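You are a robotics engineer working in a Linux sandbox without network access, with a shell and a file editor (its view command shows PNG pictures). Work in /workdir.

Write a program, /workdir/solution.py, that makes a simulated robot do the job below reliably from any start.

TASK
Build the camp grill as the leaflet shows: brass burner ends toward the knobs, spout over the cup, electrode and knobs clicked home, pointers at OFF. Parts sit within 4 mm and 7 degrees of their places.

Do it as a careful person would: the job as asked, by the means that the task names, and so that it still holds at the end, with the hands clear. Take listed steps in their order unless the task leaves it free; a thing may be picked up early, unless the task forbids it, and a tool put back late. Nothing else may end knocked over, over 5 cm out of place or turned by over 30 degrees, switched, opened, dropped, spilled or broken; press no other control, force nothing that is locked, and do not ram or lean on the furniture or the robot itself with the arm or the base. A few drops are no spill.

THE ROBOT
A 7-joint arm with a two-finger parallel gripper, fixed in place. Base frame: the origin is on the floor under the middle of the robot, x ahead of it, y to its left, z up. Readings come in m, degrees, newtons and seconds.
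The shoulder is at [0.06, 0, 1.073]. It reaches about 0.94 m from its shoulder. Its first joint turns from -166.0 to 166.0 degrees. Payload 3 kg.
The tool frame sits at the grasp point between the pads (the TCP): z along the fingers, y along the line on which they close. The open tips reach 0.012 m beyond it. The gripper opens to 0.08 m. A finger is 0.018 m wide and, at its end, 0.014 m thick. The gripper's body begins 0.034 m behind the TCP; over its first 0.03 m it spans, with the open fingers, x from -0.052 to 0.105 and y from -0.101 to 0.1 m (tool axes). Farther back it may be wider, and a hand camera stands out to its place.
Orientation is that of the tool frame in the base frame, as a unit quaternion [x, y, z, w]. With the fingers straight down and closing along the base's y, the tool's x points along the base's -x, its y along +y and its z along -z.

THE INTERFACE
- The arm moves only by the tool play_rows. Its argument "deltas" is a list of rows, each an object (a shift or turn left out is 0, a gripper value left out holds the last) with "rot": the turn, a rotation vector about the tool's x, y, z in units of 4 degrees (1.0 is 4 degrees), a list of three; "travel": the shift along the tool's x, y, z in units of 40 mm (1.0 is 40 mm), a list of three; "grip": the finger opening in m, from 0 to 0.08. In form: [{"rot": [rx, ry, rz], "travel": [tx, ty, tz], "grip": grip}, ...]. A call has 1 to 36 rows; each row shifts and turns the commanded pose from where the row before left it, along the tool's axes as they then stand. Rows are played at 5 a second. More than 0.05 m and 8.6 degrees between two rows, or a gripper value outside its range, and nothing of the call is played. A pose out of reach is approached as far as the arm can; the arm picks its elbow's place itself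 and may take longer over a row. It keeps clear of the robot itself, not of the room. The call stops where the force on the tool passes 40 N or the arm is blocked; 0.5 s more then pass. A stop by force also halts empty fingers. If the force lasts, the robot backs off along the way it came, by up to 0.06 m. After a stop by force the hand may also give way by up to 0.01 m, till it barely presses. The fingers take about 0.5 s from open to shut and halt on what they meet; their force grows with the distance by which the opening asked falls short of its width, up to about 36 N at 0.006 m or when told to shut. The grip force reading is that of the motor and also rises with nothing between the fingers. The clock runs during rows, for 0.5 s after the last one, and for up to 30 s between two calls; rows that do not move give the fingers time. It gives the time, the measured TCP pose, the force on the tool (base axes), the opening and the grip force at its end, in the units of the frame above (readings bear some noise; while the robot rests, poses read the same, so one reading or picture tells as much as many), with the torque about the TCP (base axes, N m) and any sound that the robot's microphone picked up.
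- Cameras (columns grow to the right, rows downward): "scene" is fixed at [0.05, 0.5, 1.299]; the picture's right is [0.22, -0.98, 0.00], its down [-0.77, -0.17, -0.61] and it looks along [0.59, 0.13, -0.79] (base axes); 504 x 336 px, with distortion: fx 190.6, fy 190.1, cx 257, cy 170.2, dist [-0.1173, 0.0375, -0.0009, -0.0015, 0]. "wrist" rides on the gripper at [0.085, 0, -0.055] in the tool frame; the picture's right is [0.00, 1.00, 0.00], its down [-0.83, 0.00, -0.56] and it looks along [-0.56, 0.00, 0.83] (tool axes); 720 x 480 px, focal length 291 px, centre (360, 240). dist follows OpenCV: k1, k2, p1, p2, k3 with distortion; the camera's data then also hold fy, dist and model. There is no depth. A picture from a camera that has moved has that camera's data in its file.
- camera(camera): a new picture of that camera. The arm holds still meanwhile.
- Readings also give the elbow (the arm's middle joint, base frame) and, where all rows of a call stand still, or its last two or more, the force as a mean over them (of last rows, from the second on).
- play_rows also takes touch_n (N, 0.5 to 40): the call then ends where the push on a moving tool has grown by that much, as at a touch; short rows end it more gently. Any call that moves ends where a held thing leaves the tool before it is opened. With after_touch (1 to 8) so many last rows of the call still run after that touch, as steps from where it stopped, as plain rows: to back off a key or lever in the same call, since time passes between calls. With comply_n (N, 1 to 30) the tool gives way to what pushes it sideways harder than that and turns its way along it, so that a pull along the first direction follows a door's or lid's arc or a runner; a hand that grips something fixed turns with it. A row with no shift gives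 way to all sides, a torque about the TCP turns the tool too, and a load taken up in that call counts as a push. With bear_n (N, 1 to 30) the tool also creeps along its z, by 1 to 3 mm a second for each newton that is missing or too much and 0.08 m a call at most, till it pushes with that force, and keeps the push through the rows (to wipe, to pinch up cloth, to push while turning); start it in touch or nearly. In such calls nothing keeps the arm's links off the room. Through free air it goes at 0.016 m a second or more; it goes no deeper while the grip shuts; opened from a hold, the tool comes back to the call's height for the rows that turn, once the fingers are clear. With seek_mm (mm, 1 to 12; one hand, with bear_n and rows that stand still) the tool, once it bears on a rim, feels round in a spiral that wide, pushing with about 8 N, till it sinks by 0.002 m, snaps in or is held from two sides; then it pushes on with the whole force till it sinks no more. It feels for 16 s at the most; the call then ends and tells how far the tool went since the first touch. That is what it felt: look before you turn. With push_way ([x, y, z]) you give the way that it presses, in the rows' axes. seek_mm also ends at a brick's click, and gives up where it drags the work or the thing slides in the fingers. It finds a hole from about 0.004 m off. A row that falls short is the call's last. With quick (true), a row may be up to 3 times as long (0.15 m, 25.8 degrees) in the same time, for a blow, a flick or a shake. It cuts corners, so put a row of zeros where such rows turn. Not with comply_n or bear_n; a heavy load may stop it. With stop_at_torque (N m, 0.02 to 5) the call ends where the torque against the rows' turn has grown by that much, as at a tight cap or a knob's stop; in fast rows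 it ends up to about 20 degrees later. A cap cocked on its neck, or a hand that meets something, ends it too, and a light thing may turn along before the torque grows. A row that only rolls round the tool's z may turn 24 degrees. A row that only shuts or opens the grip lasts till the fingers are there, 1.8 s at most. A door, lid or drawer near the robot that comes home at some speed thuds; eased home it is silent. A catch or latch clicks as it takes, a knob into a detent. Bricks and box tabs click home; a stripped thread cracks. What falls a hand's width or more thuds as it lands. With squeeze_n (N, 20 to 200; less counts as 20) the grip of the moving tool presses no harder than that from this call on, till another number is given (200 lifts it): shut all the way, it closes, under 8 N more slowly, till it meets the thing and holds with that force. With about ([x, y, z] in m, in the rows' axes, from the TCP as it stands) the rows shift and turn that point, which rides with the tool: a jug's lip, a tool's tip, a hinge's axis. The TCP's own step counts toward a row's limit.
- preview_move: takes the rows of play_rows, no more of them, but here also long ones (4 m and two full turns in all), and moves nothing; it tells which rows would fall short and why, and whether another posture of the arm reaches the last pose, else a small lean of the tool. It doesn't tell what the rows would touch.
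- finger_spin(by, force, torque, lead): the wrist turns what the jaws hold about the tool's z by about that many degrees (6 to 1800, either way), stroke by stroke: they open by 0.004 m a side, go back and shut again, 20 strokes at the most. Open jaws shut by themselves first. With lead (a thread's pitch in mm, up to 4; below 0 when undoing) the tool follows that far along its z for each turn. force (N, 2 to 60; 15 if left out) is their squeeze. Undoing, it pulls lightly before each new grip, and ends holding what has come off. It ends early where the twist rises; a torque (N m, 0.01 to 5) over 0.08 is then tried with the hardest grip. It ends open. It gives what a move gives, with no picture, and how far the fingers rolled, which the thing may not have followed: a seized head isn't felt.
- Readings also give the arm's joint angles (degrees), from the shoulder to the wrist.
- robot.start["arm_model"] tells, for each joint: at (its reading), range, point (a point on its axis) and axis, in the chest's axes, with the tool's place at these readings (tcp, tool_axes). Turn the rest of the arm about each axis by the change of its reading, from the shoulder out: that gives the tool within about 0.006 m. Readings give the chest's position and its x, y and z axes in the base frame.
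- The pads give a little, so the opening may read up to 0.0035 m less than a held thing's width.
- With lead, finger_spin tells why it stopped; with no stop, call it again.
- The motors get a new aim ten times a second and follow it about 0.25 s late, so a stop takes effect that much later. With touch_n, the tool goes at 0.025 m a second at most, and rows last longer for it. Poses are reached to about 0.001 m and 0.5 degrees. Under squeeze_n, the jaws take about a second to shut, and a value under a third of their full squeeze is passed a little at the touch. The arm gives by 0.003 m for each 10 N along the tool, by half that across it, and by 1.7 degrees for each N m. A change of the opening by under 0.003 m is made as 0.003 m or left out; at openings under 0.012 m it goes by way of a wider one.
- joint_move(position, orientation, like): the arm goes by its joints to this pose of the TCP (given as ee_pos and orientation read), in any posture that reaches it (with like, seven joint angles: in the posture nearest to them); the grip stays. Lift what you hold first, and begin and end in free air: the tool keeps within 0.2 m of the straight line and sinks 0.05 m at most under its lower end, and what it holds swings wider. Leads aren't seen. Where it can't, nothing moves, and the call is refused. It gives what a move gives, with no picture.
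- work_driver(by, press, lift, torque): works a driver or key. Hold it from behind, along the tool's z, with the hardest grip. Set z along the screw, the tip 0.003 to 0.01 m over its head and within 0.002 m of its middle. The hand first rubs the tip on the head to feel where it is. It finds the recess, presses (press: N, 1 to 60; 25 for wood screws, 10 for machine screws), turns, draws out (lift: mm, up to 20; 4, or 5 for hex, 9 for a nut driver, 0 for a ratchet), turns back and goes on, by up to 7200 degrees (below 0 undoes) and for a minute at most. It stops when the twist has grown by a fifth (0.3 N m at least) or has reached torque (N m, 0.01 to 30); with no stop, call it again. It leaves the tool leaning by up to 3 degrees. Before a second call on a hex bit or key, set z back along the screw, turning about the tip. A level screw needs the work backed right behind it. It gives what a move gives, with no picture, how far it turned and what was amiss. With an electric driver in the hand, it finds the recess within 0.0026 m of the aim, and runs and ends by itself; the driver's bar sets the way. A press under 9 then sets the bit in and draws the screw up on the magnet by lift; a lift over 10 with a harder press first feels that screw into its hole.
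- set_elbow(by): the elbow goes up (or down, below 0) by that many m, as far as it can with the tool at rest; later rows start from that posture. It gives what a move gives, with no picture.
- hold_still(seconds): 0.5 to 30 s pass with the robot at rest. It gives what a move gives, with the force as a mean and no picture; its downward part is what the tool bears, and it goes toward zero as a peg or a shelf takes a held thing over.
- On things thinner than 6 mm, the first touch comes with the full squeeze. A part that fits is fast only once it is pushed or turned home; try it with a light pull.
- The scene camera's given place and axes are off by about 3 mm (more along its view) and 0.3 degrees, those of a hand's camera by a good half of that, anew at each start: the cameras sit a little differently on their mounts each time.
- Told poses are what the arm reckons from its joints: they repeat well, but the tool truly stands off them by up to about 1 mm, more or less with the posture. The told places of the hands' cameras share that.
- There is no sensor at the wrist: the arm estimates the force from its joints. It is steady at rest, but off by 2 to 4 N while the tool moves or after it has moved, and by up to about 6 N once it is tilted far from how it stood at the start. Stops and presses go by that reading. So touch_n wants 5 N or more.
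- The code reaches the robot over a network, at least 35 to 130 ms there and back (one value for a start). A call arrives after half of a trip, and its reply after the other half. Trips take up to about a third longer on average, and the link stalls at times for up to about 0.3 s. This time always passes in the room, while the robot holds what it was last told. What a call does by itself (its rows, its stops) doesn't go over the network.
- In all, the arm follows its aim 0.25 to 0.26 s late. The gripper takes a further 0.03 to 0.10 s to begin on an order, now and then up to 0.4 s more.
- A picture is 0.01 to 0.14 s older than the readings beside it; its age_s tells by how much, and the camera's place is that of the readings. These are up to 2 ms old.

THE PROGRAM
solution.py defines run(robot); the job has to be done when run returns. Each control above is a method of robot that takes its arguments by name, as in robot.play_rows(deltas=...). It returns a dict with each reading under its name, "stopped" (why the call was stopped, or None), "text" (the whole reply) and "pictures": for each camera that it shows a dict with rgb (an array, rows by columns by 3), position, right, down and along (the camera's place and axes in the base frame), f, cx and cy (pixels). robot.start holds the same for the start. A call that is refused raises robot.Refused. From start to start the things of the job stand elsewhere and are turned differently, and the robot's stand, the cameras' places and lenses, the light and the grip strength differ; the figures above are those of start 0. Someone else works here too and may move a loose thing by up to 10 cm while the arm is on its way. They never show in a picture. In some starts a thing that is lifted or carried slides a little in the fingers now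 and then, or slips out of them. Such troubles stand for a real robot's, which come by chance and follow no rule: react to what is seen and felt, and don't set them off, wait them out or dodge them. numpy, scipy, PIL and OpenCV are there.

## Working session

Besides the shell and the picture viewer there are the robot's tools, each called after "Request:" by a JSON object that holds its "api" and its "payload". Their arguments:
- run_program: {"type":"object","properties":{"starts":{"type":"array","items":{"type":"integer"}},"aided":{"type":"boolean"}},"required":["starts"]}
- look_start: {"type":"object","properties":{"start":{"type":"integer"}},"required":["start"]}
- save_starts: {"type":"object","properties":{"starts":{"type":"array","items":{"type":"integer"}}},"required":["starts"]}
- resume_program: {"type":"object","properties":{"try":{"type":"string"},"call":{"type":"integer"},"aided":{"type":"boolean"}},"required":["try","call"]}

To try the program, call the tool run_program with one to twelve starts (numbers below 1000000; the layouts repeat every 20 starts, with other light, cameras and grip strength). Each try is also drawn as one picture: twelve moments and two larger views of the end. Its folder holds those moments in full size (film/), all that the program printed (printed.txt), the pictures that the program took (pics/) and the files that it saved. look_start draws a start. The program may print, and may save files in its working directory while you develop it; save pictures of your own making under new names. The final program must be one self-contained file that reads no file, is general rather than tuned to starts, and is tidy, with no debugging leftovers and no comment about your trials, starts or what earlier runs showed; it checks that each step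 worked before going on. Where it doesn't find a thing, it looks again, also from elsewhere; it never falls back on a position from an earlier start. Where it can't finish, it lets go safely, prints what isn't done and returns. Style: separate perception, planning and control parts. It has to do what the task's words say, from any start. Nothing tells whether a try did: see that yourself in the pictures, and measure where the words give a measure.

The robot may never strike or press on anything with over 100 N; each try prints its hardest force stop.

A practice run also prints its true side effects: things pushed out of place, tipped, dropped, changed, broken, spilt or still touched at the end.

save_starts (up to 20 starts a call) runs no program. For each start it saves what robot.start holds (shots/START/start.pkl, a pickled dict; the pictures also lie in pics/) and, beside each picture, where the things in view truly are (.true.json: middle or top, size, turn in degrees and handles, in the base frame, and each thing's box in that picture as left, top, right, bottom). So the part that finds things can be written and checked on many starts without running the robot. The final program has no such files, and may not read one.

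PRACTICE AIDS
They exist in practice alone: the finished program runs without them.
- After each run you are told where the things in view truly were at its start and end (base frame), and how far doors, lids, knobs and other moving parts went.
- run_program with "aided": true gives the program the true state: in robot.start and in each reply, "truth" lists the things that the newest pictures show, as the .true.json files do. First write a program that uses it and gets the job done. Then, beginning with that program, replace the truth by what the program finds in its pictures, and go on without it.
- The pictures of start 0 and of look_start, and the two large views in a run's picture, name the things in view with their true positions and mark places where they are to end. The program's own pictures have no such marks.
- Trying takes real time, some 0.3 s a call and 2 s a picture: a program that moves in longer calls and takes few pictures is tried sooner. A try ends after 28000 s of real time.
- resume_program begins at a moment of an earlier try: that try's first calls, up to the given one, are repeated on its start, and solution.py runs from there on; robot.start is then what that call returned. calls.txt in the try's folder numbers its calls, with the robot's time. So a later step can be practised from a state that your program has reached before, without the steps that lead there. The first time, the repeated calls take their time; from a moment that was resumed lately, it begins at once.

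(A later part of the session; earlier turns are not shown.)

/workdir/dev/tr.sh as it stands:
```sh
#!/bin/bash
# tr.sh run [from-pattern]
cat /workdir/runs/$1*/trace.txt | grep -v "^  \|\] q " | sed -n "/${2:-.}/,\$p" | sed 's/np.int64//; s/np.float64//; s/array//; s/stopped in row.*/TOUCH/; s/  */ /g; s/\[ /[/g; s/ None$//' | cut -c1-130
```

```bash
cd /workdir; dev/tr.sh 016 "cup in place" | head -90
```

```text
[267|v47] >> grease cup in place
[267|v47] seat grease cup [-0.2 1.5 -0. ]
[268|v47] plan knob ('0.6', (25), ([0. , 0. , 31.8]), 'h132', 'p0', None)
[273|v48] refit knob 0.74 [-0.1 0.7 0. 0. -0. 2.6] z743.6
[273|v48] plan knob ('0.6', (25), ([0. , 0. , 31.8]), 'h135', 'p0', None)
[277|v49] refit knob 0.74 [0.1 -0. 0.2 0. -0. 0.6] z743.7
[280|v49] sink 6 err [0.6 -0.7 6.4] [-0.3 -0. -0.1] F [0.1 0. 0.5]
[281|v49] sink 0 err [-1. 0.2 -0.5] [0.1 0. -0.2] F [0.2 -0.9 0.9]
[286|v50] hold 0.67 [0. -0. 0.1 -0. 0. 0. ] o11.2 F [0.2 -0.4 -1. ]
[290|v51] hold 0.61 [-0.1 -0.2 0.2 -0. 0. 0. ] o11.2 F [0.1 -0.6 -1.5]
[290|v51] refit firebox 0.83 [0.2 0. -0.1 -0. 0. -0. ] z738.9
[292|v51] sink 25 err [-0.3 -0.2 25.1] [-0.4 0.1 -0.1] F [-0.1 -1. 0.9]
[294|v52] hold 0.58 [-0. -0. 0.1 -0. 0. 0. ] o11.2 F [0. -1. 1.]
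[294|v52] refit firebox 0.84 [-0.4 -0.2 0.1 0. -0. 0.1] z739.0
[297|v52] sink -5 err [0.8 0.5 12.5] [-0. 0.2 0. ] F [2.2 -0.3 0.3] TOUCH
[301|v52] put short 1.2 clicks 2
[303|v53] refit firebox 0.80 [0.5 0.4 -0.1 -0. 0. -0.1] z738.9
[303|v53] refit knob 0.46 [-0.1 -0.6 0.1 -0. 0. -2.1] z800.5
[303|v53] >> knob in place
[303|v53] seat knob [0. -0.6 1.4]
[304|v53] plan knob ('0.6', (25), ([0. , 0. , 31.8]), 'h132', 'p0', None)
[308|v54] refit knob 0.78 [-0.2 0.6 -0.1 0. -0. 3.9] z743.6
[308|v54] plan knob ('0.6', (25), ([0. , 0. , 31.8]), 'h136', 'p0', None)
[312|v55] refit knob 0.75 [-0.1 -0. -0.1 0. -0. -0.8] z743.5
[315|v55] sink 6 err [0.6 -0.4 6.4] [0.2 0. -0. ] F [0.7 -1.1 0.3]
[316|v55] sink 0 err [-0.3 0.4 -0.9] [0.2 0. -0. ] F [-0.8 -0.7 0.5]
[321|v56] hold 0.73 [0. -0.1 -0.1 0. 0.1 -0. ] o11.2 F [0.9 -2.7 -1. ]
[326|v57] hold 0.53 [-0. -0.2 -0.1 0. 0.1 0.1] o11.2 F [0.4 -0.3 -1.4]
[326|v57] refit firebox 0.80 [-0.1 0.1 -0. -0. 0. 0. ] z738.9
[328|v57] sink 25 err [-0.3 0.1 25.2] [-0. -0. 0.] F [-0.1 -1.4 -0.1]
[330|v58] hold 0.56 [0. -0. 0.1 -0. 0.1 0. ] o11.2 F [-0.1 -1.5 -0.2]
[330|v58] refit firebox 0.80 [-0. 0.1 0.2 -0. -0. -0. ] z739.1
[334|v58] sink -5 err [-0.3 0.4 2.9] [-0. -0.5 0. ] F [0.8 -0.3 0.5] TOUCH
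[338|v58] put short 1.2 clicks 3
[340|v59] refit firebox 0.80 [0.1 -0.3 0. 0. 0. 0. ] z739.1
[340|v59] refit knob 0.55 [1. -0. 1.6 0.6 -1.6 -2.1] z802.3
[340|v59] >> the knob does not sit right
[340|v59] RECOVER the knob does not sit right None [429.9 468.6 879.3]
[356|v62] refit firebox 0.81 [0.2 -0.2 0.2 0. 0.1 0. ] z739.3
[356|v62] refit leaflet 0.78 [1.7 0.5 -0.2 0. 0. -0. ] z742.0
[356|v62] refit plate tray 0.92 [0.2 -0.1 0.3 -0. 0. 0.1] z739.0
[356|v62] refit long wind guard 0.74 [0. 0.2 0.5 0. 0. -0.1] z743.6
[356|v62] refit cooking plate 0.81 [0.2 -0. 0.1 -0. -0. -0. ] z743.2
[356|v62] refit electrode 0.77 [-0. 1.1 -0.1 -0. -0. -0.2] z762.2
[356|v62] refit flame shield 0.85 [0.9 0. 0.2 0. -0. -0.1] z791.2
[356|v62] refit flame shield 0.62 [0.6 0.7 0. 0. 0. -0.3] z791.3
[356|v62] refit grease cup 0.67 [-0.3 -0.3 -0.2 0. -0. -0.7] z768.4
[356|v62] refit knob 0.68 [0. 0.4 0.2 0. -0. 3. ] z800.9
[356|v62] refit knob 0.68 [-0.7 0.2 -0.4 0.1 0. 1.6] z801.9
[357|v62] plan knob ('0.1', (25), ([0. , 0. , 31.8]), 'h133', 'p2', None)
[361|v63] refit knob 0.45 [0.2 -0.2 0. 0. 0. 0.4] z801.9
[361|v63] plan knob ('0.1', (25), ([0. , 0. , 31.8]), 'h133', 'p2', None)
[365|v64] refit knob 0.52 [-0.2 0.2 -0. -0. 0. -0.2] z801.9
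[368|v64] sink 6 err [0.2 -0.1 5.3] [-0.3 0.2 -0.1] F [0.1 -1.2 -0.3]
[369|v64] sink 0 err [0.1 -0.1 0.1] [0.3 -0.2 -0.1] F [0.2 0.3 0.1]
[374|v65] hold 0.48 [0.1 -0. 0. -0.1 0. -0.1] o11.2 F [-0.5 0.3 -0.5]
[378|v66] hold 0.49 [0.1 -0. -0. -0.1 0.1 -0.1] o11.2 F [-0.2 -0.2 -0.6]
[378|v66] refit firebox 0.78 [0.4 0.4 0.3 0. 0. 0.1] z739.6
[380|v66] sink 25 err [-0.2 0.3 25.7] [-0.1 0.3 -0.2] F [0.7 -1.4 1.4]
[382|v67] hold 0.49 [-0. 0. 0. -0.1 0. -0.1] o11.2 F [0.6 -1.4 0.4]
[382|v67] refit firebox 0.83 [0.1 0.2 0.3 0. -0. -0. ] z739.9
[386|v67] sink -5 err [0.3 0. 3.3] [-0.1 -0.3 0.1] F [1.2 -2. 0.9] TOUCH
[390|v67] put short 1.8 clicks 4
[392|v68] refit firebox 0.79 [-0.3 -0.1 -0.1 -0. 0. 0.1] z739.7
[392|v68] refit knob 0.46 [-1.3 0.3 0.2 -0. -0. 0.6] z802.0
[392|v68] >> knob in place
[392|v68] seat knob [-1.7 0.1 2.2]
[393|v68] plan cooking plate ('5.0', (17.4), ([-24. , -86.1, 26.8]), 'h135', 'p0', None)
[397|v69] refit cooking plate 0.76 [0.4 0.3 0.2 0. 0. -0. ] z743.4
[397|v69] plan cooking plate ('5.0', (17.4), ([-24. , -86.1, 26.8]), 'h135', 'p0', None)
[401|v70] refit cooking plate 0.68 [-0. 0.2 -0.1 0.1 -0. -0.3] z743.3
[404|v70] sink 6 err [0.3 -0.1 6.5] [0.1 -0. 0.4] F [-0.1 -2. -0.1]
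[405|v70] sink 0 err [0.3 -0.3 -0.2] [0.1 -0. -0.3] F [0.2 -2.7 0.3]
[410|v71] hold 0.44 [0.3 -0.3 -0.2 0.4 -4.6 1.3] o6.4 F [0.1 -1.6 -7.4]
[412|v71] >> a part slipped from the fingers
[412|v71] RECOVER a part slipped from the fingers cooking plate [282. 504.5 876.6] TOUCH
[428|v74] refit firebox 0.92 [-0.6 -0.8 -0.9 -0. 0. 0.1] z738.8
[428|v74] refit plate tray 0.09 [0. 0. 0. 0. 0. 0.] z739.0
[428|v74] moved plate tray True [292.3 565.8 739.6]
[428|v74] refit long wind guard 0.06 [0. 0. 0. 0. 0. 0.] z743.6
[428|v74] refit electrode 0.79 [-0.1 -0.6 0. 0. -0. -0. ] z761.7
[428|v74] refit knob 0.43 [0.7 -0.2 0.1 0. 0. -1.9] z800.4
[428|v74] refit knob 0.64 [2.8 0.5 0.1 -0. -0. -0.9] z801.2
[428|v74] stray cooking plate [(([312.8, 584.2, 757.9]), '-53 0')] TRUE [('king plate', [0.313, 0.584, 0.759], -53.0, 0)]
[428|v74] stray long wind guard [(([136.9, 452. , 738.2]), '135 90')] TRUE [('wind guard', [0.401, 0.658, 0.778], -49.0, 0), ('win
[429|v74] plan cooking plate ('5.0', (17.4), ([-24. , -86.1, 26.8]), 'h127', 'p0', None)
[433|v75] refit cooking plate 0.65 [-0.2 0.2 -0.3 0. -0. -0. ] z742.6
[433|v75] plan cooking plate ('5.0', (17.4), ([-24. , -86.1, 26.8]), 'h127', 'p0', None)
[437|v76] refit cooking plate 0.64 [0.3 0.2 0.2 0.1 0.1 -0.3] z742.8
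[440|v76] sink 6 err [-0.1 -0.9 6.1] [0. -0.1 0.1] F [0.8 -0.2 -0.6]
```

```bash
cd /workdir && ls . src dev tmp runs && wc -l src/* dev/*.py
```

```text
.:
dev
pics
runs
shots
solution.py
src
start0
tmp

dev:
base.py
build.py
calls.py
data.py
e1.py
e2.py
e3.py
e4.py
ed.py
lib.py
lm.py
logs.py
mm.py
ov.py
rect.py
spy.py
tools.py
tr.sh
trace.py

runs:
002_start1
003_start2
004_start16
005_start7
006_start8
008_start8
009_start20
009_start23
009_start24
009_start27
010_start12
010_start13
010_start15
010_start17
010_start18
010_start2
010_start6
010_start9
011_start12
012_start12
013_start12
014_start17
014_start6
015_start6
016_start6

src:
00_head.py
10_geometry.py
20_models.py
25_kinds.py
30_fit.py
35_search.py
40_world.py
50_kinematics.py
55_relief.py
60_planner.py
70_arm.py
75_scout.py
80_hands.py
90_job.py

tmp:
a.png
b.png
ba.py
c.png
c1.py
c2.py
c3.py
c4.py
cal.pkl
cal.py
k1.py
mont.py
mont0.png
mont1.png
mont2.png
o0
o1
t1.py
t2.py
t3.py
t4.py
t5.py
t6.py
t7.py
t8.py
t9.py
tab.py
    15 src/00_head.py
   205 src/10_geometry.py
   216 src/20_models.py
    98 src/25_kinds.py
   215 src/30_fit.py
   157 src/35_search.py
   162 src/40_world.py
    72 src/50_kinematics.py
    44 src/55_relief.py
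   201 src/60_planner.py
    91 src/70_arm.py
   131 src/75_scout.py
   126 src/80_hands.py
    75 src/90_job.py
    82 dev/base.py
     4 dev/build.py
    10 dev/calls.py
    40 dev/data.py
    13 dev/e1.py
    27 dev/e2.py
    30 dev/e3.py
    16 dev/e4.py
     3 dev/ed.py
    11 dev/lib.py
    19 dev/lm.py
    21 dev/logs.py
    13 dev/mm.py
    19 dev/ov.py
    30 dev/rect.py
    22 dev/spy.py
    76 dev/tools.py
    44 dev/trace.py
  2288 total
```

```bash
cd /workdir && cat src/00_head.py src/10_geometry.py src/20_models.py
```

```text
"""Builds the camp grill with the wrist camera's help.

Order of work, as on the leaflet: electrode, burners, flame shields, grease cup,
knobs, cooking plate, wind guards.
"""

from dataclasses import dataclass
from functools import cached_property
from itertools import product

import cv2
import numpy as np
from scipy.ndimage import minimum_filter
from scipy.spatial import ConvexHull
from scipy.spatial.transform import Rotation
# ----------------------------------------------------------------------------
# Geometry: poses are 4 x 4 matrices, lengths are in mm and angles in degrees
# ----------------------------------------------------------------------------

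UP = np.array([0.0, 0.0, 1.0])


def unit(v):
    v = np.asarray(v, float)
    return v / np.maximum(np.linalg.norm(v, axis=-1, keepdims=True), 1e-12)


def frame(rotation=None, position=(0, 0, 0)):
    pose = np.eye(4)
    if rotation is not None:
        pose[:3, :3] = rotation
    pose[:3, 3] = position
    return pose


def shift(x=0.0, y=0.0, z=0.0):
    return frame(None, (x, y, z))


def turn(x=0.0, y=0.0, z=0.0):
    """The turn by a rotation vector."""
    return frame(cv2.Rodrigues(np.radians([x, y, z]).astype(float))[0])


def planar(x, y, z, yaw):
    return shift(x, y, z) @ turn(z=yaw)


def inverse(pose):
    return frame(pose[:3, :3].T, -pose[:3, :3].T @ pose[:3, 3])


def apply(pose, points):
    return np.asarray(points, float) @ pose[:3, :3].T + pose[:3, 3]


def rotation_vector(pose):
    return np.degrees(Rotation.from_matrix(pose[:3, :3]).as_rotvec())


def from_twist(twist):
    return shift(*twist[:3]) @ turn(*twist[3:])


def to_twist(pose):
    return np.r_[pose[:3, 3], rotation_vector(pose)]


def yaw_of(pose):
    return np.degrees(np.arctan2(pose[1, 0], pose[0, 0]))


def tilt_of(pose):
    return np.degrees(np.arccos(np.clip(pose[2, 2], -1, 1)))


def wrap(angle):
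    return (angle + 180.0) % 360.0 - 180.0


def gap(a, b):
    """Distance and angle between two poses."""
    twist = to_twist(inverse(a) @ b)
    return np.linalg.norm(twist[:3]), np.linalg.norm(twist[3:])


def blend(a, b, share):
    between = a @ turn(*(share * rotation_vector(inverse(a) @ b)))
    between[:3, 3] = a[:3, 3] + share * (b[:3, 3] - a[:3, 3])
    return between


def raised(pose, height):
    return shift(z=height) @ pose


def grid_of(*axes):
    """All combinations of the values, one in each row."""
    return np.stack(np.meshgrid(*axes, indexing="ij"), -1).reshape(-1, len(axes)).astype(float)


def ring_points(centre, axis, radius, count):
    """Points round an axis, with their tangents."""
    first = unit(np.cross(axis, np.eye(3)[np.abs(axis).argmin()]))
    second = np.cross(unit(axis), first)
    angle = (np.arange(count)[:, None] + 0.5) * 2 * np.pi / count
    return (centre + radius * (np.cos(angle) * first + np.sin(angle) * second),
            np.cos(angle) * second - np.sin(angle) * first)


class Shape:
    """A rigid thing: convex solids, the edges that show in pictures, and coloured spots."""

    def __init__(self, spacing):
        self.spacing = spacing
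        self.planes, self.corners, self.rods, self.paints = [], [], [], []
        self.points = np.zeros((0, 3))
        self.tangents = np.zeros((0, 3))
        self.edge_ids = np.zeros(0, int)
        self.fine = np.zeros(0, bool)

    def _add_edge(self, points, tangents, fine=False):
        self.fine = np.r_[self.fine, np.full(len(points), fine)]
        number = self.edge_ids.max(initial=-1) + 1
        self.points = np.vstack([self.points, points])
        self.tangents = np.vstack([self.tangents, np.broadcast_to(tangents, points.shape)])
        self.edge_ids = np.r_[self.edge_ids, np.full(len(points), number)]

    def _between(self, a, b):
        count = max(2, round(np.linalg.norm(b - a) / self.spacing))
        return a + (np.arange(count)[:, None] + 0.7) / (count + 0.4) * (b - a)

    def line(self, *corners):
        corners = np.array(corners, float)
        for a, b in zip(corners[:-1], corners[1:]):
            self._add_edge(self._between(a, b), unit(b - a))

    def loop(self, *corners):
        self.line(*corners, corners[0])

    def rectangle(self, xs, ys, z):
        self.loop((xs[0], ys[0], z), (xs[1], ys[0], z), (xs[1], ys[1], z), (xs[0], ys[1], z))

    def circle(self, centre, radius, axis=UP, fine=False):
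        """A fine one counts only from close by, once the pose is nearly right."""
        self._add_edge(*ring_points(centre, axis, radius, max(8, 2 * round(np.pi * radius / self.spacing))), fine)

    def solid(self, corners):
        corners = np.array(corners, float)
        self.planes.append(np.unique(ConvexHull(corners).equations.round(5), axis=0))
        self.corners.append(corners)

    def block(self, xs, ys, zs):
        self.solid(grid_of(xs, ys, zs))

    def rod(self, a, b, radius, outline=True):
        """A cylinder from a to b; its outline depends on where it is seen from."""
        a, b = np.array(a, float), np.array(b, float)
        self.solid(np.vstack([ring_points(end, b - a, radius, 12)[0] for end in (a, b)]))
        if outline:
            self.rods.append((self._between(a, b), unit(b - a), radius))

    def paint(self, colour, xs, ys, zs):
        self.paints.append((colour, grid_of(xs, ys, zs)))

    @cached_property
    def hull(self):
        corners = np.vstack(self.corners)
        return corners[ConvexHull(corners).vertices]

    @cached_property
    def middle(self):
        return (self.hull.min(0) + self.hull.max(0)) / 2

    def edges_from(self, eye):
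        """Edge points and their tangents, with the rods' outlines as seen from eye."""
        points, tangents = [self.points], [self.tangents]
        for core, axis, radius in self.rods:
            across = np.cross(axis, eye - core[0])
            share = radius / max(np.linalg.norm(across), 1e-6)
            if share < 0.7:
                for side in (-1, 1):
                    normal = share * np.cross(unit(across), axis) + side * np.sqrt(1 - share ** 2) * unit(across)
                    points.append(core + radius * normal)
                    tangents.append(np.tile(axis, (len(core), 1)))
        return np.vstack(points), np.vstack(tangents)

    def hides(self, eye, points, margin=-0.25):
        """Which points lie behind the solids, grown by margin, as seen from eye."""
        hidden = np.zeros(len(points), bool)
        rays = (points - eye).astype(np.float32)
        spans = np.maximum(np.linalg.norm(rays, axis=1), 1e-6)
        nearest = np.clip(rays @ (self.middle - eye) / spans ** 2, 0, 1)[:, None] * rays + eye - self.middle
        if not (np.linalg.norm(nearest, axis=1) < np.linalg.norm(self.hull - self.middle, axis=1).max() + 1).any():
            return hidden
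        for planes in self.planes:
            room = (margin - planes[:, 3] - planes[:, :3] @ eye).astype(np.float32)[:, None]
            rate = planes[:, :3].astype(np.float32) @ rays.T
            rate[rate == 0] = 1e-9
            share = room / rate
            enter = np.where(rate < 0, share, 0).max(0)
            leave = np.where(rate > 0, share, 1).min(0)
            hidden |= np.maximum(enter, 0) < np.minimum(leave, 1)
        return hidden

    def touches(self, points, margin):
        """Whether any of the points lies in the solids, grown by margin."""
        return any(((planes[:, :3] @ points.T + planes[:, 3:]).max(0) < margin).any() for planes in self.planes)

    def skin(self, spacing):
        """Points that cover the solids' faces, at most about spacing apart."""
        points = []
        for corners in self.corners:
            for a, b, c in corners[ConvexHull(corners).simplices]:
                counts = [int(np.linalg.norm(end - a) / spacing) + 2 for end in (b, c)]
                shares = grid_of(*(np.linspace(0, 1, count) for count in counts))
                shares[shares.sum(1) > 1] /= shares[shares.sum(1) > 1].sum(1, keepdims=True)
                points.append(a + shares @ [b - a, c - a])
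        points = np.vstack(points)
        return points[np.unique(np.round(points / (0.7 * spacing)), axis=0, return_index=True)[1]]
# ----------------------------------------------------------------------------
# Models: each thing has its origin in the middle of its underside
# ----------------------------------------------------------------------------

TABLE_TOP = 740.0
TRAY_FLOOR = 4.0
SIDES = (-1, 1)
POSTS = [(95 * end, 78 * side) for end in SIDES for side in SIDES]
POST_TOP = 82
FINGER_TIP = 12.0


def finger_shape(opening, margin=0.0):
    """Both fingers in the tool frame."""
    shape = Shape(1.5)
    xs, inner = (-9 - margin, 9 + margin), opening / 2
    for side in SIDES:
        shape.block(xs, (side * (inner - margin), side * (inner + 14.3 + margin)), (-6 - margin, FINGER_TIP))
        shape.solid([(x, side * (inner + y), z) for x in xs
                     for y, z in ((8 - margin, -6), (15.5 + margin, -6), (26.5 + margin, -22),
                                  (26.5 + margin, -45), (12 - 3 * margin, -45))])
    return shape


def hand_shape():
    """The gripper's body, the camera and the wrist in the tool frame."""
    shape = Shape(4)
    shape.solid([(x * half, y, z) for x in SIDES for y in (-102, 102) for half, z in ((22, -34), (32, -60), (32, -105))])
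    shape.block((-53, -20), (-15, 15), (-100, -43))
    shape.block((64, 106), (-19, 19), (-90, -39))
    shape.block((20, 100), (-19, 19), (-110, -62))
    shape.rod((0, 0, -100), (0, 0, -250), 55)
    return shape


def firebox_shape():
    """x points to the knobs, y away from the cup holder."""
    shape = Shape(4)
    shape.rectangle((-119.9, 119.9), (-89.85, 89.85), 73.9)
    shape.rectangle((-117.1, 117.1), (-87.1, 87.1), 73.9)
    shape.rectangle((-117, 117), (-87, 87), 20.3)
    shape.line((120, -89.85, 59), (190, -89.85, 59), (190, 89.85, 59), (120, 89.85, 59))
    shape.rectangle((-32, 32), (-141.5, -94.5), 44.5)
    shape.block((-120, 120), (-90, 90), (16, 20))
    shape.block((120, 190), (-90, 90), (16, 59))
    shape.block((-32, 32), (-141.5, -94.5), (25, 29))
    shape.paint("dark", (145, 185), (-20, 0, 20), (59,))
    shape.paint("red", (-118.5, 118.5), (-60, -20, 20, 60), (74,))
    shape.paint("red", (-60, -20, 20, 60), (-88.5, 88.5), (74,))
    shape.rod((0, 0, 20), (0, 0, 32), 7.4)
    shape.spacing = 2
    shape.circle((0, 0, 31.8), 7.35)
    shape.circle((0, 0, 31.8), 3.45)
    for x, y in POSTS:
        shape.circle((x, y, 81.8), 8)
        shape.circle((x, y, 81.8), 4.4)
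    shape.spacing = 4
    for x, y in POSTS:
        shape.rod((x, y, 20), (x, y, POST_TOP), 8)
    for side in SIDES:
        shape.block((-120, 120), (87 * side, 90 * side), (20, 74))
        shape.block((117 * side, 120 * side), (-90, 90), (20, 74))
        shape.block((29 * side, 32 * side), (-141.5, -94.5), (29, 44))
        shape.block((-32, 32), (-118 + 21 * side, -118 + 23.5 * side), (29, 44))
        shape.block((161.3, 168.7), (42 * side, 48 * side), (59, 74.5))
        shape.rectangle((161.8, 168.2), (42.5 * side, 47.5 * side), 75)
        shape.block((83.5 * side, 98 * side), (93, 102), (55, 82))
        for end in SIDES:
            shape.block((123 * end, 132 * end), (54 * side, 68.5 * side), (55, 82))
            shape.block((101.3 * end, 117 * end), (22.5 * side, 67.5 * side), (20, 52))
            shape.line((101.4 * end, 22.5 * side, 51.8), (101.4 * end, 67.5 * side, 51.8))
            shape.line((116.8 * end, 26 * side, 52), (116.8 * end, 64 * side, 52))
            for y in (45 + 20.5 * end, 45 + 22.5 * end):
                shape.block((104.5 * side, 117 * side), (y - 1, y + 1), (52, 61))
                shape.block((104.5 * side, 117 * side), (-y - 1, -y + 1), (52, 61))
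        for x in (-75, 55):
            shape.block((x - 5, x + 5), (32 * side, 58 * side), (20, 28.5))
            for end in SIDES:
                shape.line((x + 4.7 * end, 34 * side, 28.4), (x + 4.7 * end, 56 * side, 28.4))
                shape.block((x - 5, x + 5), (45 * side + 11 * end, 45 * side + 13.5 * end), (28, 39))
    return shape


def tray_shape(width, holder=False):
    """y points to the end where the wind guards stand."""
    shape = Shape(5)
    x, y = width / 2, 165
    shape.rectangle((-x, x), (-y, y), 14)
    shape.rectangle((3 - x, x - 3), (3 - y, y - 3), 14)
    shape.rectangle((3 - x, x - 3), (3 - y, y - 3), TRAY_FLOOR)
    shape.block((-x, x), (-y, y), (0, TRAY_FLOOR))
    for side in SIDES:
        shape.block((-x, x), (side * y, side * (y - 3)), (0, 14))
        shape.block((side * x, side * (x - 3)), (-y, y), (0, 14))
    shape.paint("tan", (3 - x, x - 3), (-140, -70, 0, 70, 140), (14,))
    shape.paint("tan", (-90, -30, 30, 90), (3 - y, y - 3), (14,))
    if holder:
        for x, y, _ in ring_points((19.5, -135, 0), UP, 6.2, 8)[0]:
            shape.block((x - 1.5, x + 1.5), (y - 1.5, y + 1.5), (TRAY_FLOOR, 15))
    return shape


def leaflet_shape():
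    """The sheet leans back along y; two dark drawings lie near its lower edge."""
    shape = Shape(12)
    sheet = shift(0, -96.5, 5.5) @ turn(x=54.3)
    corners = apply(sheet, [(-210, 0, 0), (210, 0, 0), (210, 322, 0), (-210, 322, 0)])
    shape.loop(*corners)
    shape.spacing = 3
    shape.loop(*apply(sheet, [(62, 25, 0), (148, 25, 0), (148, 73, 0), (62, 73, 0)]))
    shape.solid([*corners, (-210, 97, 0), (210, 97, 0)])
    shape.paints.append(("dark", apply(sheet, grid_of((-120, -100, 75, 95, 115), (55,), (0,)))))
    shape.paints.append(("red", apply(sheet, [(-135, 34, 0), (-100, 24, 0), (-85, 20, 0), (-72, 17, 0)])))
    shape.paints.append(("white", apply(sheet, grid_of((-185, -30, 30, 185), (25, 55), (0,)))))
    return shape


def electrode_shape():
    """The thick pin points down."""
    shape = Shape(1.5)
    shape.rod((0, 0, 0), (0, 0, 9.5), 2.4)
    shape.rod((0, 0, 9.5), (0, 0, 36), 6.5)
    shape.rod((0, 0, 36), (0, 0, 44), 1.0)
    shape.circle((0, 0, 0.2), 2.3)
    shape.circle((0, 0, 9.6), 6.3)
    shape.circle((0, 0, 36.3), 6.3)
    shape.paints.append(("white", np.vstack([ring_points((0, 0, z), UP, 6.5, 12)[0] for z in (15, 23, 31)])))
    shape.paint("white", (-3, 3), (-3, 3), (37,))
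    return shape


def burner_shape():
    """The brass end points along x."""
    shape = Shape(4)
    shape.solid([(x + end * inset, side * (10 - inset), z) for x, end in ((-100, 1), (74.8, -1)) for side in SIDES
                 for inset, z in ((0, 0), (0, 13.5), (2, 16))])
    shape.rectangle((-98.8, 74), (-8.8, 8.8), 15.2)
    shape.spacing = 2
    shape.rod((75, 0, 8), (99.7, 0, 8), 7.4)
    shape.circle((99.7, 0, 8), 7.3, (1, 0, 0))
    for x, y in grid_of(61.7 - 7.015 * np.arange(23), (-4, 4)):
        shape.circle((x, y, 16), 1.25, fine=True)
    shape.paint("brass", (81, 87, 93), (-3, 3), (15,))
    shape.paint("steel", (-85, -45, -5, 35, 65), (0,), (16,))
    return shape


def shield_shape():
    shape = Shape(4)
    profile = [(-20, 0), (-20, 10), (0, 19), (20, 10), (20, 0)]
    shape.solid([(x, y, z) for x in (-115.5, 115.5) for y, z in profile])
    for y, z in profile:
        shape.line((-115.5, y, z), (115.5, y, z))
    shape.spacing = 2
    for end in SIDES:
        shape.line(*[(115.5 * end, y, z) for y, z in profile[1:-1]])
    shape.paint("dark", np.linspace(-108, 108, 9), (-13, 13), (13.5,))
    return shape


def cup_shape():
    shape = Shape(2)
    shape.solid([*grid_of((-25, 25), (-19.6, 19.6), (0, 35.8)), *grid_of((-27.6, 27.6), (-17, 17), (0, 35.8))])
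    for side in SIDES:
        for x, y in ((27.7, 19.7), (26.4, 18.4)):
            shape.line((-23, y * side, 35.8), (23, y * side, 35.8))
            shape.line((x * side, -15, 35.8), (x * side, 15, 35.8))
        shape.line((-22, 19.5 * side, 0.5), (22, 19.5 * side, 0.5))
        shape.line((27.5 * side, -14, 0.5), (27.5 * side, 14, 0.5))
    shape.paint("steel", (-18, 0, 18), (-10, 10), (35.8,))
    return shape


def knob_shape():
    """The orange pointer lies along -x."""
    shape = Shape(1.5)
    shape.rod((0, 0, 1.7), (0, 0, 14.3), 16.6)
    shape.rod((0, 0, 0), (0, 0, 18.2), 15.4, outline=False)
    shape.circle((0, 0, 1.7), 16.65)
    shape.circle((0, 0, 18.1), 15.85)
    shape.block((-15.2, 15.2), (-5.3, 5.3), (18, 28.1))
    shape.rectangle((-15.3, 15.3), (-5.5, 5.5), 28.2)
    shape.rectangle((-15.2, -1.8), (-2.05, 2.05), 29.4)
    shape.paint("orange", (-13, -9, -5), (0,), (29.4,))
    shape.paint("dark", (3, 8, 13), (0,), (29,))
    shape.paint("dark", (-7, 0, 7), (-11, 11), (18.4,))
    return shape


def plate_shape():
    """The spout points along -y; the origin is level with the ends of the four pins."""
    shape = Shape(4)
    shape.block((-117.7, 117.7), (-87.8, 87.8), (9, 12.7))
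    shape.block((-12, 12), (-104, -87), (9, 12.5))
    shape.block((-117.7, 117.7), (84.4, 87.8), (12, 30))
    shape.line((-12, -88, 12.5), (-12, -104, 12.5), (12, -104, 12.5), (12, -88, 12.5))
    for side in SIDES:
        shape.block((114.4 * side, 117.7 * side), (-87.8, 87.8), (12, 30))
        shape.block((12 * side, 117.7 * side), (-87.8, -84.4), (12, 30))
        for x, y, z in ((117.7, 87.8, 30), (114.4, 84.4, 30), (114.4, 84.4, 12.7), (117.7, 87.8, 9)):
            shape.line((0, y, z), (x * side, y, z), (x * side, -y, z), (12 * side, -y, z))
    for x, y in POSTS:
        shape.rod((x, y, 0), (x, y, 9), 3, outline=False)
    shape.paint("dark", (-100, -35, 35, 100), (-70, 0, 70), (13,))
    shape.paint("dark", (-6, 6), (-100, -95), (13,))
    return shape


def guard_shape(length):
    shape = Shape(3)
    half = length / 2
    profile = [(-half, 0), (-half, 52), (16 - half, 68), (half - 16, 68), (half, 52), (half, 0)]
    shape.solid([(x, y, z) for y in (-1.4, 1.4) for x, z in profile])
    for side in SIDES:
        shape.loop(*[(x, 1.4 * side, z) for x, z in profile])
    return shape
```

```bash
cd /workdir && cat src/25_kinds.py src/30_fit.py
```

```text
# ----------------------------------------------------------------------------
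# Models: how each kind of thing rests, is gripped and is seated
# ----------------------------------------------------------------------------

def tool_down(heading, pitch=0.0):
    """Fingers down with the camera looking toward heading; pitch leans the fingers that way."""
    return turn(z=heading) @ turn(y=180 - pitch)


@dataclass(eq=False)
class Grip:
    tool: np.ndarray            # the tool's pose in the part's frame
    width: float
    cost: float = 0.0


@dataclass(eq=False)
class Kind:
    name: str
    shape: Shape
    count: int = 1
    span: float = 360.0         # the turn after which it looks the same
    round: bool = False
    rests: tuple = (frame(),)   # how it may lie on a level top
    tumbles: tuple = ()         # how else it may lie after a fall
    tops: tuple = ()            # the heights at which things may lie on it
    grips: tuple = ()
    presses: tuple = ()         # where the fingertips may rest on it to slide it
    seats: tuple = ()           # its places in the firebox's frame
    entry: float = 0.0          # how far above its seat it meets its guides
    squeeze: float = 200.0
    push: float = 0.0           # the force that clicks it home


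def turned_alike(kind, pose, step=30):
    """The poses at which a part sits just as well as at this one; a round one is turned in steps."""
    return [pose @ turn(z=angle) for angle in np.arange(0, 360, step if kind.round else kind.span)]


def pinches(points, headings, width, pitches=(0,), cost=0.0, reach_cost=0.01):
    """Grips from above; those near the part's middle and with an upright tool cost least."""
    return [Grip(shift(*point) @ tool_down(heading, pitch), width,
                 cost + reach_cost * np.hypot(*point[:2]) + abs(pitch) / 30)
            for point in points for heading in headings for pitch in pitches]


ALONG_Y, ALONG_X, ALL_ROUND = (0, 180), (90, 270), range(0, 360, 30)
LEANS = (0, -10, 10, -20, 20)
ON_ITS_SIDE = shift(0, 22, 6.5) @ turn(x=90)


def electrode_grips():
    lying = [Grip(inverse(ON_ITS_SIDE) @ shift(0, -along, 14 + abs(pitch) / 6.5) @ tool_down(90, pitch), 13,
                  abs(pitch) / 30 + abs(along - 2) / 10)
             for along in (2, 6, -2) for pitch in (0, -10, 10, 20)]
    return pinches([(0, 0, 29)], ALL_ROUND, 13, (0, -15, 15)) + lying


def electrode_presses():
    return [Grip(inverse(ON_ITS_SIDE) @ shift(0, -along, 12.7 + FINGER_TIP) @ tool_down(heading), 4.5, abs(along) / 10)
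            for along in (0, -7, 7) for heading in ALONG_X]


def guard_kind(name, length, seats):
    points = grid_of(np.linspace(22 - length / 2, length / 2 - 22, 7), (0,), (61,))
    return Kind(name, guard_shape(length), len(seats), 180, seats=seats, entry=25, tumbles=[turn(x=90), turn(x=-90)],
                grips=pinches(points, ALONG_Y, 2.8, LEANS + (-30, 30, -40, 40)))


FIREBOX = Kind("firebox", firebox_shape(), tops=(20, 59, 74))
LEAFLET = Kind("leaflet", leaflet_shape())
BURNER_TRAY = Kind("burner tray", tray_shape(260), span=180, tops=(TRAY_FLOOR,))
PLATE_TRAY = Kind("plate tray", tray_shape(270, holder=True), span=180, tops=(TRAY_FLOOR,))
ELECTRODE = Kind("electrode", electrode_shape(), round=True, rests=(shift(z=2), ON_ITS_SIDE), grips=electrode_grips(),
                 presses=electrode_presses(), seats=(shift(0, 0, 22.5),), entry=9, push=25)
BURNER = Kind("burner", burner_shape(), 2, seats=tuple(shift(0, 45 * side, 29) for side in SIDES), entry=11,
              tumbles=[turn(x=angle) for angle in (90, 180, 270)], tops=(16,),
              grips=pinches(grid_of((0, -20, 20, -40, 40), (0,), (16,)), ALONG_Y, 20, LEANS))
SHIELD = Kind("flame shield", shield_shape(), 2, 180, seats=tuple(shift(0, 45 * side, 52) for side in SIDES), entry=10,
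              tumbles=[turn(x=156), turn(x=-156)], tops=(19,),
              grips=pinches(grid_of((0, -25, 25, -50, 50), (0,), (14,)), ALONG_Y, 40)
              + pinches(grid_of((0, -25, 25, -50, 50), (0,), (15.2,)), ALONG_Y, 40, (-10, 10), 0.6),
              presses=pinches([(0, 14 * side, 16.7 + FINGER_TIP) for side in SIDES], ALONG_X, 70, LEANS))
CUP = Kind("grease cup", cup_shape(), span=180, seats=(shift(0, -118, 29),), entry=16, squeeze=20,
           tumbles=[turn(x=90), turn(x=-90), turn(y=90), turn(y=-90), turn(x=180)],
           grips=pinches([(0, 0, 31)], ALONG_X, 55.2, LEANS)
           + pinches([(-27, 0, 31), (27, 0, 31)], ALONG_X, 1.2, LEANS, 1.0)
           + pinches([(0, -19, 31), (0, 19, 31)], ALONG_Y, 1.2, LEANS, 1.0))
KNOB = Kind("knob", knob_shape(), 2, seats=tuple(shift(165, 45 * side, 60) for side in SIDES), entry=15, push=25,
            tumbles=[turn(x=angle) for angle in (90, 135, 180, 225, 270)],
            grips=pinches([(0, 0, 31.8)], ALONG_Y, 11) + pinches([(0, 0, 15)], ALL_ROUND, 33, cost=1.5))
PLATE = Kind("cooking plate", plate_shape(), seats=(shift(0, 0, 73),), entry=9, tops=(12.7, 30),
             grips=pinches([(0, 86.1, 26.8), (-24, -86.1, 26.8), (24, -86.1, 26.8)], ALONG_Y, 3.4, reach_cost=0.05)
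             + pinches([(-116, 0, 26.8), (116, 0, 26.8)], ALONG_X, 3.4, reach_cost=0.05))
SHORT_GUARD = guard_kind("short wind guard", 130, tuple(planar(127.5 * end, 0, 57, 90) for end in SIDES))
LONG_GUARD = guard_kind("long wind guard", 190, (shift(0, 97.5, 57),))

ORDER = (ELECTRODE, BURNER, SHIELD, CUP, KNOB, PLATE, SHORT_GUARD, LONG_GUARD)
# ----------------------------------------------------------------------------
# Perception: fitting the models to pictures
# ----------------------------------------------------------------------------

NOMINAL_MOUNT = frame(unit([[0, 1, 0], [-0.827, 0, -0.5623], [-0.5623, 0, 0.827]]).T, (85, 0, -55))

# Bounds of log(red / green), log(green / blue) and log(green), with the table as white.
COLOURS = {
    "dark": ((-0.15, -0.20, -4.00), (0.10, 0.08, -0.70)),
    "steel": ((-0.10, -0.12, -0.70), (0.10, 0.14, 1.00)),
    "white": ((-0.10, -0.10, -0.40), (0.12, 0.20, 1.00)),
    "red": ((0.50, -0.20, -2.00), (1.20, 0.15, -0.30)),
    "tan": ((0.12, 0.23, -1.00), (0.26, 0.42, 0.00)),
    "brass": ((0.18, 0.75, -1.30), (0.50, 2.20, 0.40)),
    "orange": ((0.25, 0.50, -0.45), (0.50, 1.20, 0.70)),
}
COLOUR_BLUR = (0.05, 0.08, 0.2)


class Lens:
    """What is learnt about the wrist camera in a run: its place on the tool and its white."""

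    def __init__(self):
        self.mount = NOMINAL_MOUNT
        self.white = np.full(3, 150.0)

    def likeness(self, rgb, colour):
        """How well raw pixel values match a named colour, from 0 to 1."""
        level = np.log((rgb + 4) / (self.white + 4)).astype(np.float32)
        features = (level[..., 0] - level[..., 1], level[..., 1] - level[..., 2], level[..., 1])
        excess = sum((np.maximum(np.maximum(low - value, value - high), 0) / blur) ** 2
                     for value, low, high, blur in zip(features, *COLOURS[colour], COLOUR_BLUR))
        return np.exp(-0.5 * excess)


class View:
    """A wrist picture with the tool's pose and the finger opening that go with it."""

    def __init__(self, picture, tool, opening, lens):
        self.rgb = np.asarray(picture["rgb"])
        self.focal = float(picture["f"])
        self.centre = np.array([picture["cx"], picture["cy"]], float) - 0.5
        self.tool, self.opening, self.lens = tool, opening, lens
        self.size = np.array(self.rgb.shape[1::-1])
        self.gain = 200.0 / max(np.percentile(self.rgb[::4, ::4], 95), 20.0)
        self.image = cv2.GaussianBlur(self.rgb.astype(np.float32) * np.float32(self.gain), (0, 0), 0.6)
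        self.riders = [(finger_shape(opening, 1.2), frame())]      # what rides on the tool and hides things

    @property
    def camera(self):
        return self.tool @ self.lens.mount

    def pixels(self, in_camera):
        return in_camera[..., :2] / np.maximum(in_camera[..., 2:], 1.0) * self.focal + self.centre

    def project(self, points):
        return self.pixels(apply(inverse(self.camera), points))

    def contains(self, pixels, border=4):
        return ((pixels > border) & (pixels < self.size - (border + 1, border + 14))).all(-1)

    def shows(self, points, others=()):
        """Which points of the base frame are in the picture, with nothing known in front."""
        shown = self.contains(self.project(points))
        for shape, pose in [*((shape, self.tool @ pose) for shape, pose in self.riders), *others]:
            if shown.any():
                local = inverse(pose)
                shown[shown] = ~shape.hides(apply(local, self.camera[:3, 3]), apply(local, points[shown]), 0.3)
        return shown

    def colours(self, points):
        return sample(self.image, self.project(points)[None])[0] / self.gain


def sample(image, pixels):
    return cv2.remap(image, np.ascontiguousarray(pixels, np.float32), None, cv2.INTER_LINEAR,
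                     borderMode=cv2.BORDER_REPLICATE)


def visible_edges(view, shape, pose, others=(), reach=2):
    """The model's edge points that the view should show: points, pixels, normals, indices."""
    to_camera = inverse(view.camera) @ pose
    eye = inverse(to_camera)[:3, 3]
    points, tangents = shape.edges_from(eye)
    pixels = view.pixels(apply(to_camera, points))
    along = view.pixels(apply(to_camera, points + tangents)) - pixels
    depth = apply(to_camera, points)[:, 2]
    keep = view.contains(pixels) & (np.linalg.norm(along, axis=1) * depth > 0.2 * view.focal)
    keep[:len(shape.fine)] &= ~shape.fine | (reach * depth[:len(shape.fine)] < 1.6 * view.focal)
    keep[keep] = view.shows(apply(pose, points[keep]), others)
    keep[keep] = ~shape.hides(eye, points[keep])
    along = unit(along[keep])
    return points[keep], pixels[keep], np.c_[-along[:, 1], along[:, 0]], np.flatnonzero(keep)


def nearest_edges(view, pixels, normals, reach):
    """Along each normal, the offset in pixels of the likeliest edge, and its strength."""
    steps = np.arange(-reach - 1.0, reach + 1.01, 0.5)
    line = pixels[:, None] + steps[None, :, None] * normals[:, None]
    along = np.c_[normals[:, 1], -normals[:, 0]][:, None]
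    profile = sum(sample(view.image, line + k * along) for k in (-1.5, -0.5, 0.5, 1.5)) / 4
    slope = np.linalg.norm(profile[:, 2:] - profile[:, :-2], axis=2) / np.sqrt(3)
    left, middle, right = slope[:, :-2], slope[:, 1:-1], slope[:, 2:]
    merit = np.sqrt(middle) * np.exp(-(steps[2:-2] / reach) ** 2) * ((middle >= left) & (middle > right))
    best = np.arange(len(pixels)), merit.argmax(1)
    bend = np.minimum(left[best] - 2 * middle[best] + right[best], -1e-6)
    offset = steps[2:-2][best[1]] + np.clip(0.25 * (left[best] - right[best]) / bend, -0.25, 0.25)
    level = profile[:, 2:-2].mean(2)[best]
    return offset, np.where(merit[best] > 0, middle[best] * np.sqrt(120.0 / (level + 20.0)), 0.0)


def match_edges(view, shape, pose, reach, others=()):
    """For each edge point: its place, how a shift moves it across the edge, the gap, a weight."""
    points, pixels, normals, _ = visible_edges(view, shape, pose, others, reach)
    if not len(points):
        return np.zeros((0, 3)), np.zeros((0, 3)), np.zeros(0), np.zeros(0)
    offset, strength = nearest_edges(view, pixels, normals, reach)
    seen = apply(inverse(view.camera) @ pose, points)
    slope = np.c_[normals, -(normals * seen[:, :2]).sum(1) / seen[:, 2]] * view.focal / seen[:, 2:]
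    return apply(pose, points), slope @ view.camera[:3, :3].T, offset, np.clip((strength - 1.5) / 6.0, 0.0, 1.0)


def match_all(views, shape, pose, reach, others=()):
    matches = [match_edges(view, shape, pose, reach, others) for view in views]
    return [np.concatenate(column) for column in zip(*matches)]


def by_twist(points, slope, pivot):
    """How a twist of the thing in the frame pivot moves its edge points."""
    slope = slope @ pivot[:3, :3]
    return np.c_[slope, np.radians(np.cross(apply(inverse(pivot), points), slope))]


def robust_solve(matrix, offset, weight, slack, home, scale):
    """Least squares, held toward home, that discounts edges which disagree with the rest."""
    stiffness = 1.0 / np.asarray(slack, float) ** 2
    step = np.zeros(matrix.shape[1])
    for _ in range(5):
        trust = weight / (1 + ((offset - matrix @ step) / scale) ** 2) ** 2
        normal = matrix.T @ (matrix * trust[:, None]) + np.diag(stiffness)
        step = np.linalg.solve(normal, matrix.T @ (trust * offset) + stiffness * home)
    return step


def fit_pose(views, shape, pose, slack, reaches=(6, 4, 3, 2, 2), others=(), pivot=None, anchor=None):
    """Moves the pose till the model's edges lie on those of the pictures.

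    slack tells, for the six freedoms of the frame pivot, how far the thing is likely off anchor.
    """
    anchor = pose if anchor is None else anchor
    pivot = shift(*apply(anchor, shape.middle)) if pivot is None else pivot
    for reach in reaches:
        points, slope, offset, weight = match_all(views, shape, pose, reach, others)
        home = to_twist(inverse(pivot) @ anchor @ inverse(pose) @ pivot)
        step = robust_solve(by_twist(points, slope, pivot), offset, weight, slack, home, 0.5 * reach)
        pose = pivot @ from_twist(step) @ inverse(pivot) @ pose
    return pose


def edge_support(views, shape, pose, others=()):
    """The share of the edges in view that the pictures confirm, and their number."""
    _, _, offset, weight = match_all(views, shape, pose, 2.5, others)
    agreement = np.sqrt(weight) * np.exp(-(offset / 1.2) ** 2)
    return agreement.sum() / max(len(offset), 1), len(offset)


def colour_support(views, shape, pose, others=()):
    """How well the least matching of the model's colours in view is confirmed."""
    found = {}
    for colour, points in shape.paints:
        for view in views:
            facing = points[~shape.hides(apply(inverse(pose), view.camera[:3, 3]), points, -0.8)]
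            shown = apply(pose, facing)[view.shows(apply(pose, facing), others)]
            if len(shown):
                found.setdefault(colour, []).extend(view.lens.likeness(view.colours(shown), colour))
    return min((np.mean(values) for values in found.values()), default=0.0 if shape.paints else 1.0)


def support(views, shape, pose, others=(), colourless=0.4):
    """From 0 to 1, how well the pictures bear out that the thing is at this pose."""
    share, count = edge_support(views, shape, pose, others)
    in_view = min(1.0, count / min(len(shape.points) / 4, 100))
    return share * in_view * min(1.0, colourless + colour_support(views, shape, pose, others))


def calibrate(views, shape, pose):
    """Finds the camera's place on the tool from views of a thing that stands on the table."""
    lens, anchor, count = views[0].lens, pose, len(views)
    told, cameras = [view.tool for view in views], [view.camera for view in views]
    for reach in (10, 8, 8, 6, 6, 5, 4, 3, 3, 2, 2, 2):
        play = (0.1, 0.1, 0.1, 0.02, 0.02, 0.02) if reach > 5 else (0.4, 0.4, 0.4, 0.05, 0.05, 0.05)
        slack = np.r_[20, 20, 0.3, 0.05, 0.05, 5, 3, 3, 3, 0.4, 0.4, 0.4, np.tile(play, count)]
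        equations = []
        for number, view in enumerate(views):
            points, slope, offset, weight = match_edges(view, shape, pose, reach)
            by_camera = -by_twist(points, slope, view.camera)
            by_view = np.kron(np.eye(count)[number], by_camera)
            equations.append((np.c_[by_twist(points, slope, pose), by_camera, by_view], offset, weight))
        home = [inverse(pose) @ anchor, inverse(lens.mount) @ NOMINAL_MOUNT]
        home += [inverse(camera) @ tool @ lens.mount for camera, tool in zip(cameras, told)]
        step = robust_solve(*(np.concatenate(column) for column in zip(*equations)), slack,
                            np.concatenate([to_twist(way) for way in home]), 0.5 * reach).reshape(-1, 6)
        pose, lens.mount = pose @ from_twist(step[0]), lens.mount @ from_twist(step[1])
        cameras = [camera @ from_twist(step[1]) @ from_twist(own) for camera, own in zip(cameras, step[2:])]
        for view, camera in zip(views, cameras):
            view.tool = camera @ inverse(lens.mount)
    return pose


def table_white(views, points):
    """The colour of the bare table: the light share of what is seen at these points."""
    colours = np.vstack([view.colours(points[view.shows(points)]) for view in views])
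    level = colours.min(1)
    low, high = np.percentile(level, [65, 90])
    return np.median(colours[(level >= low) & (level <= high)], 0)
```

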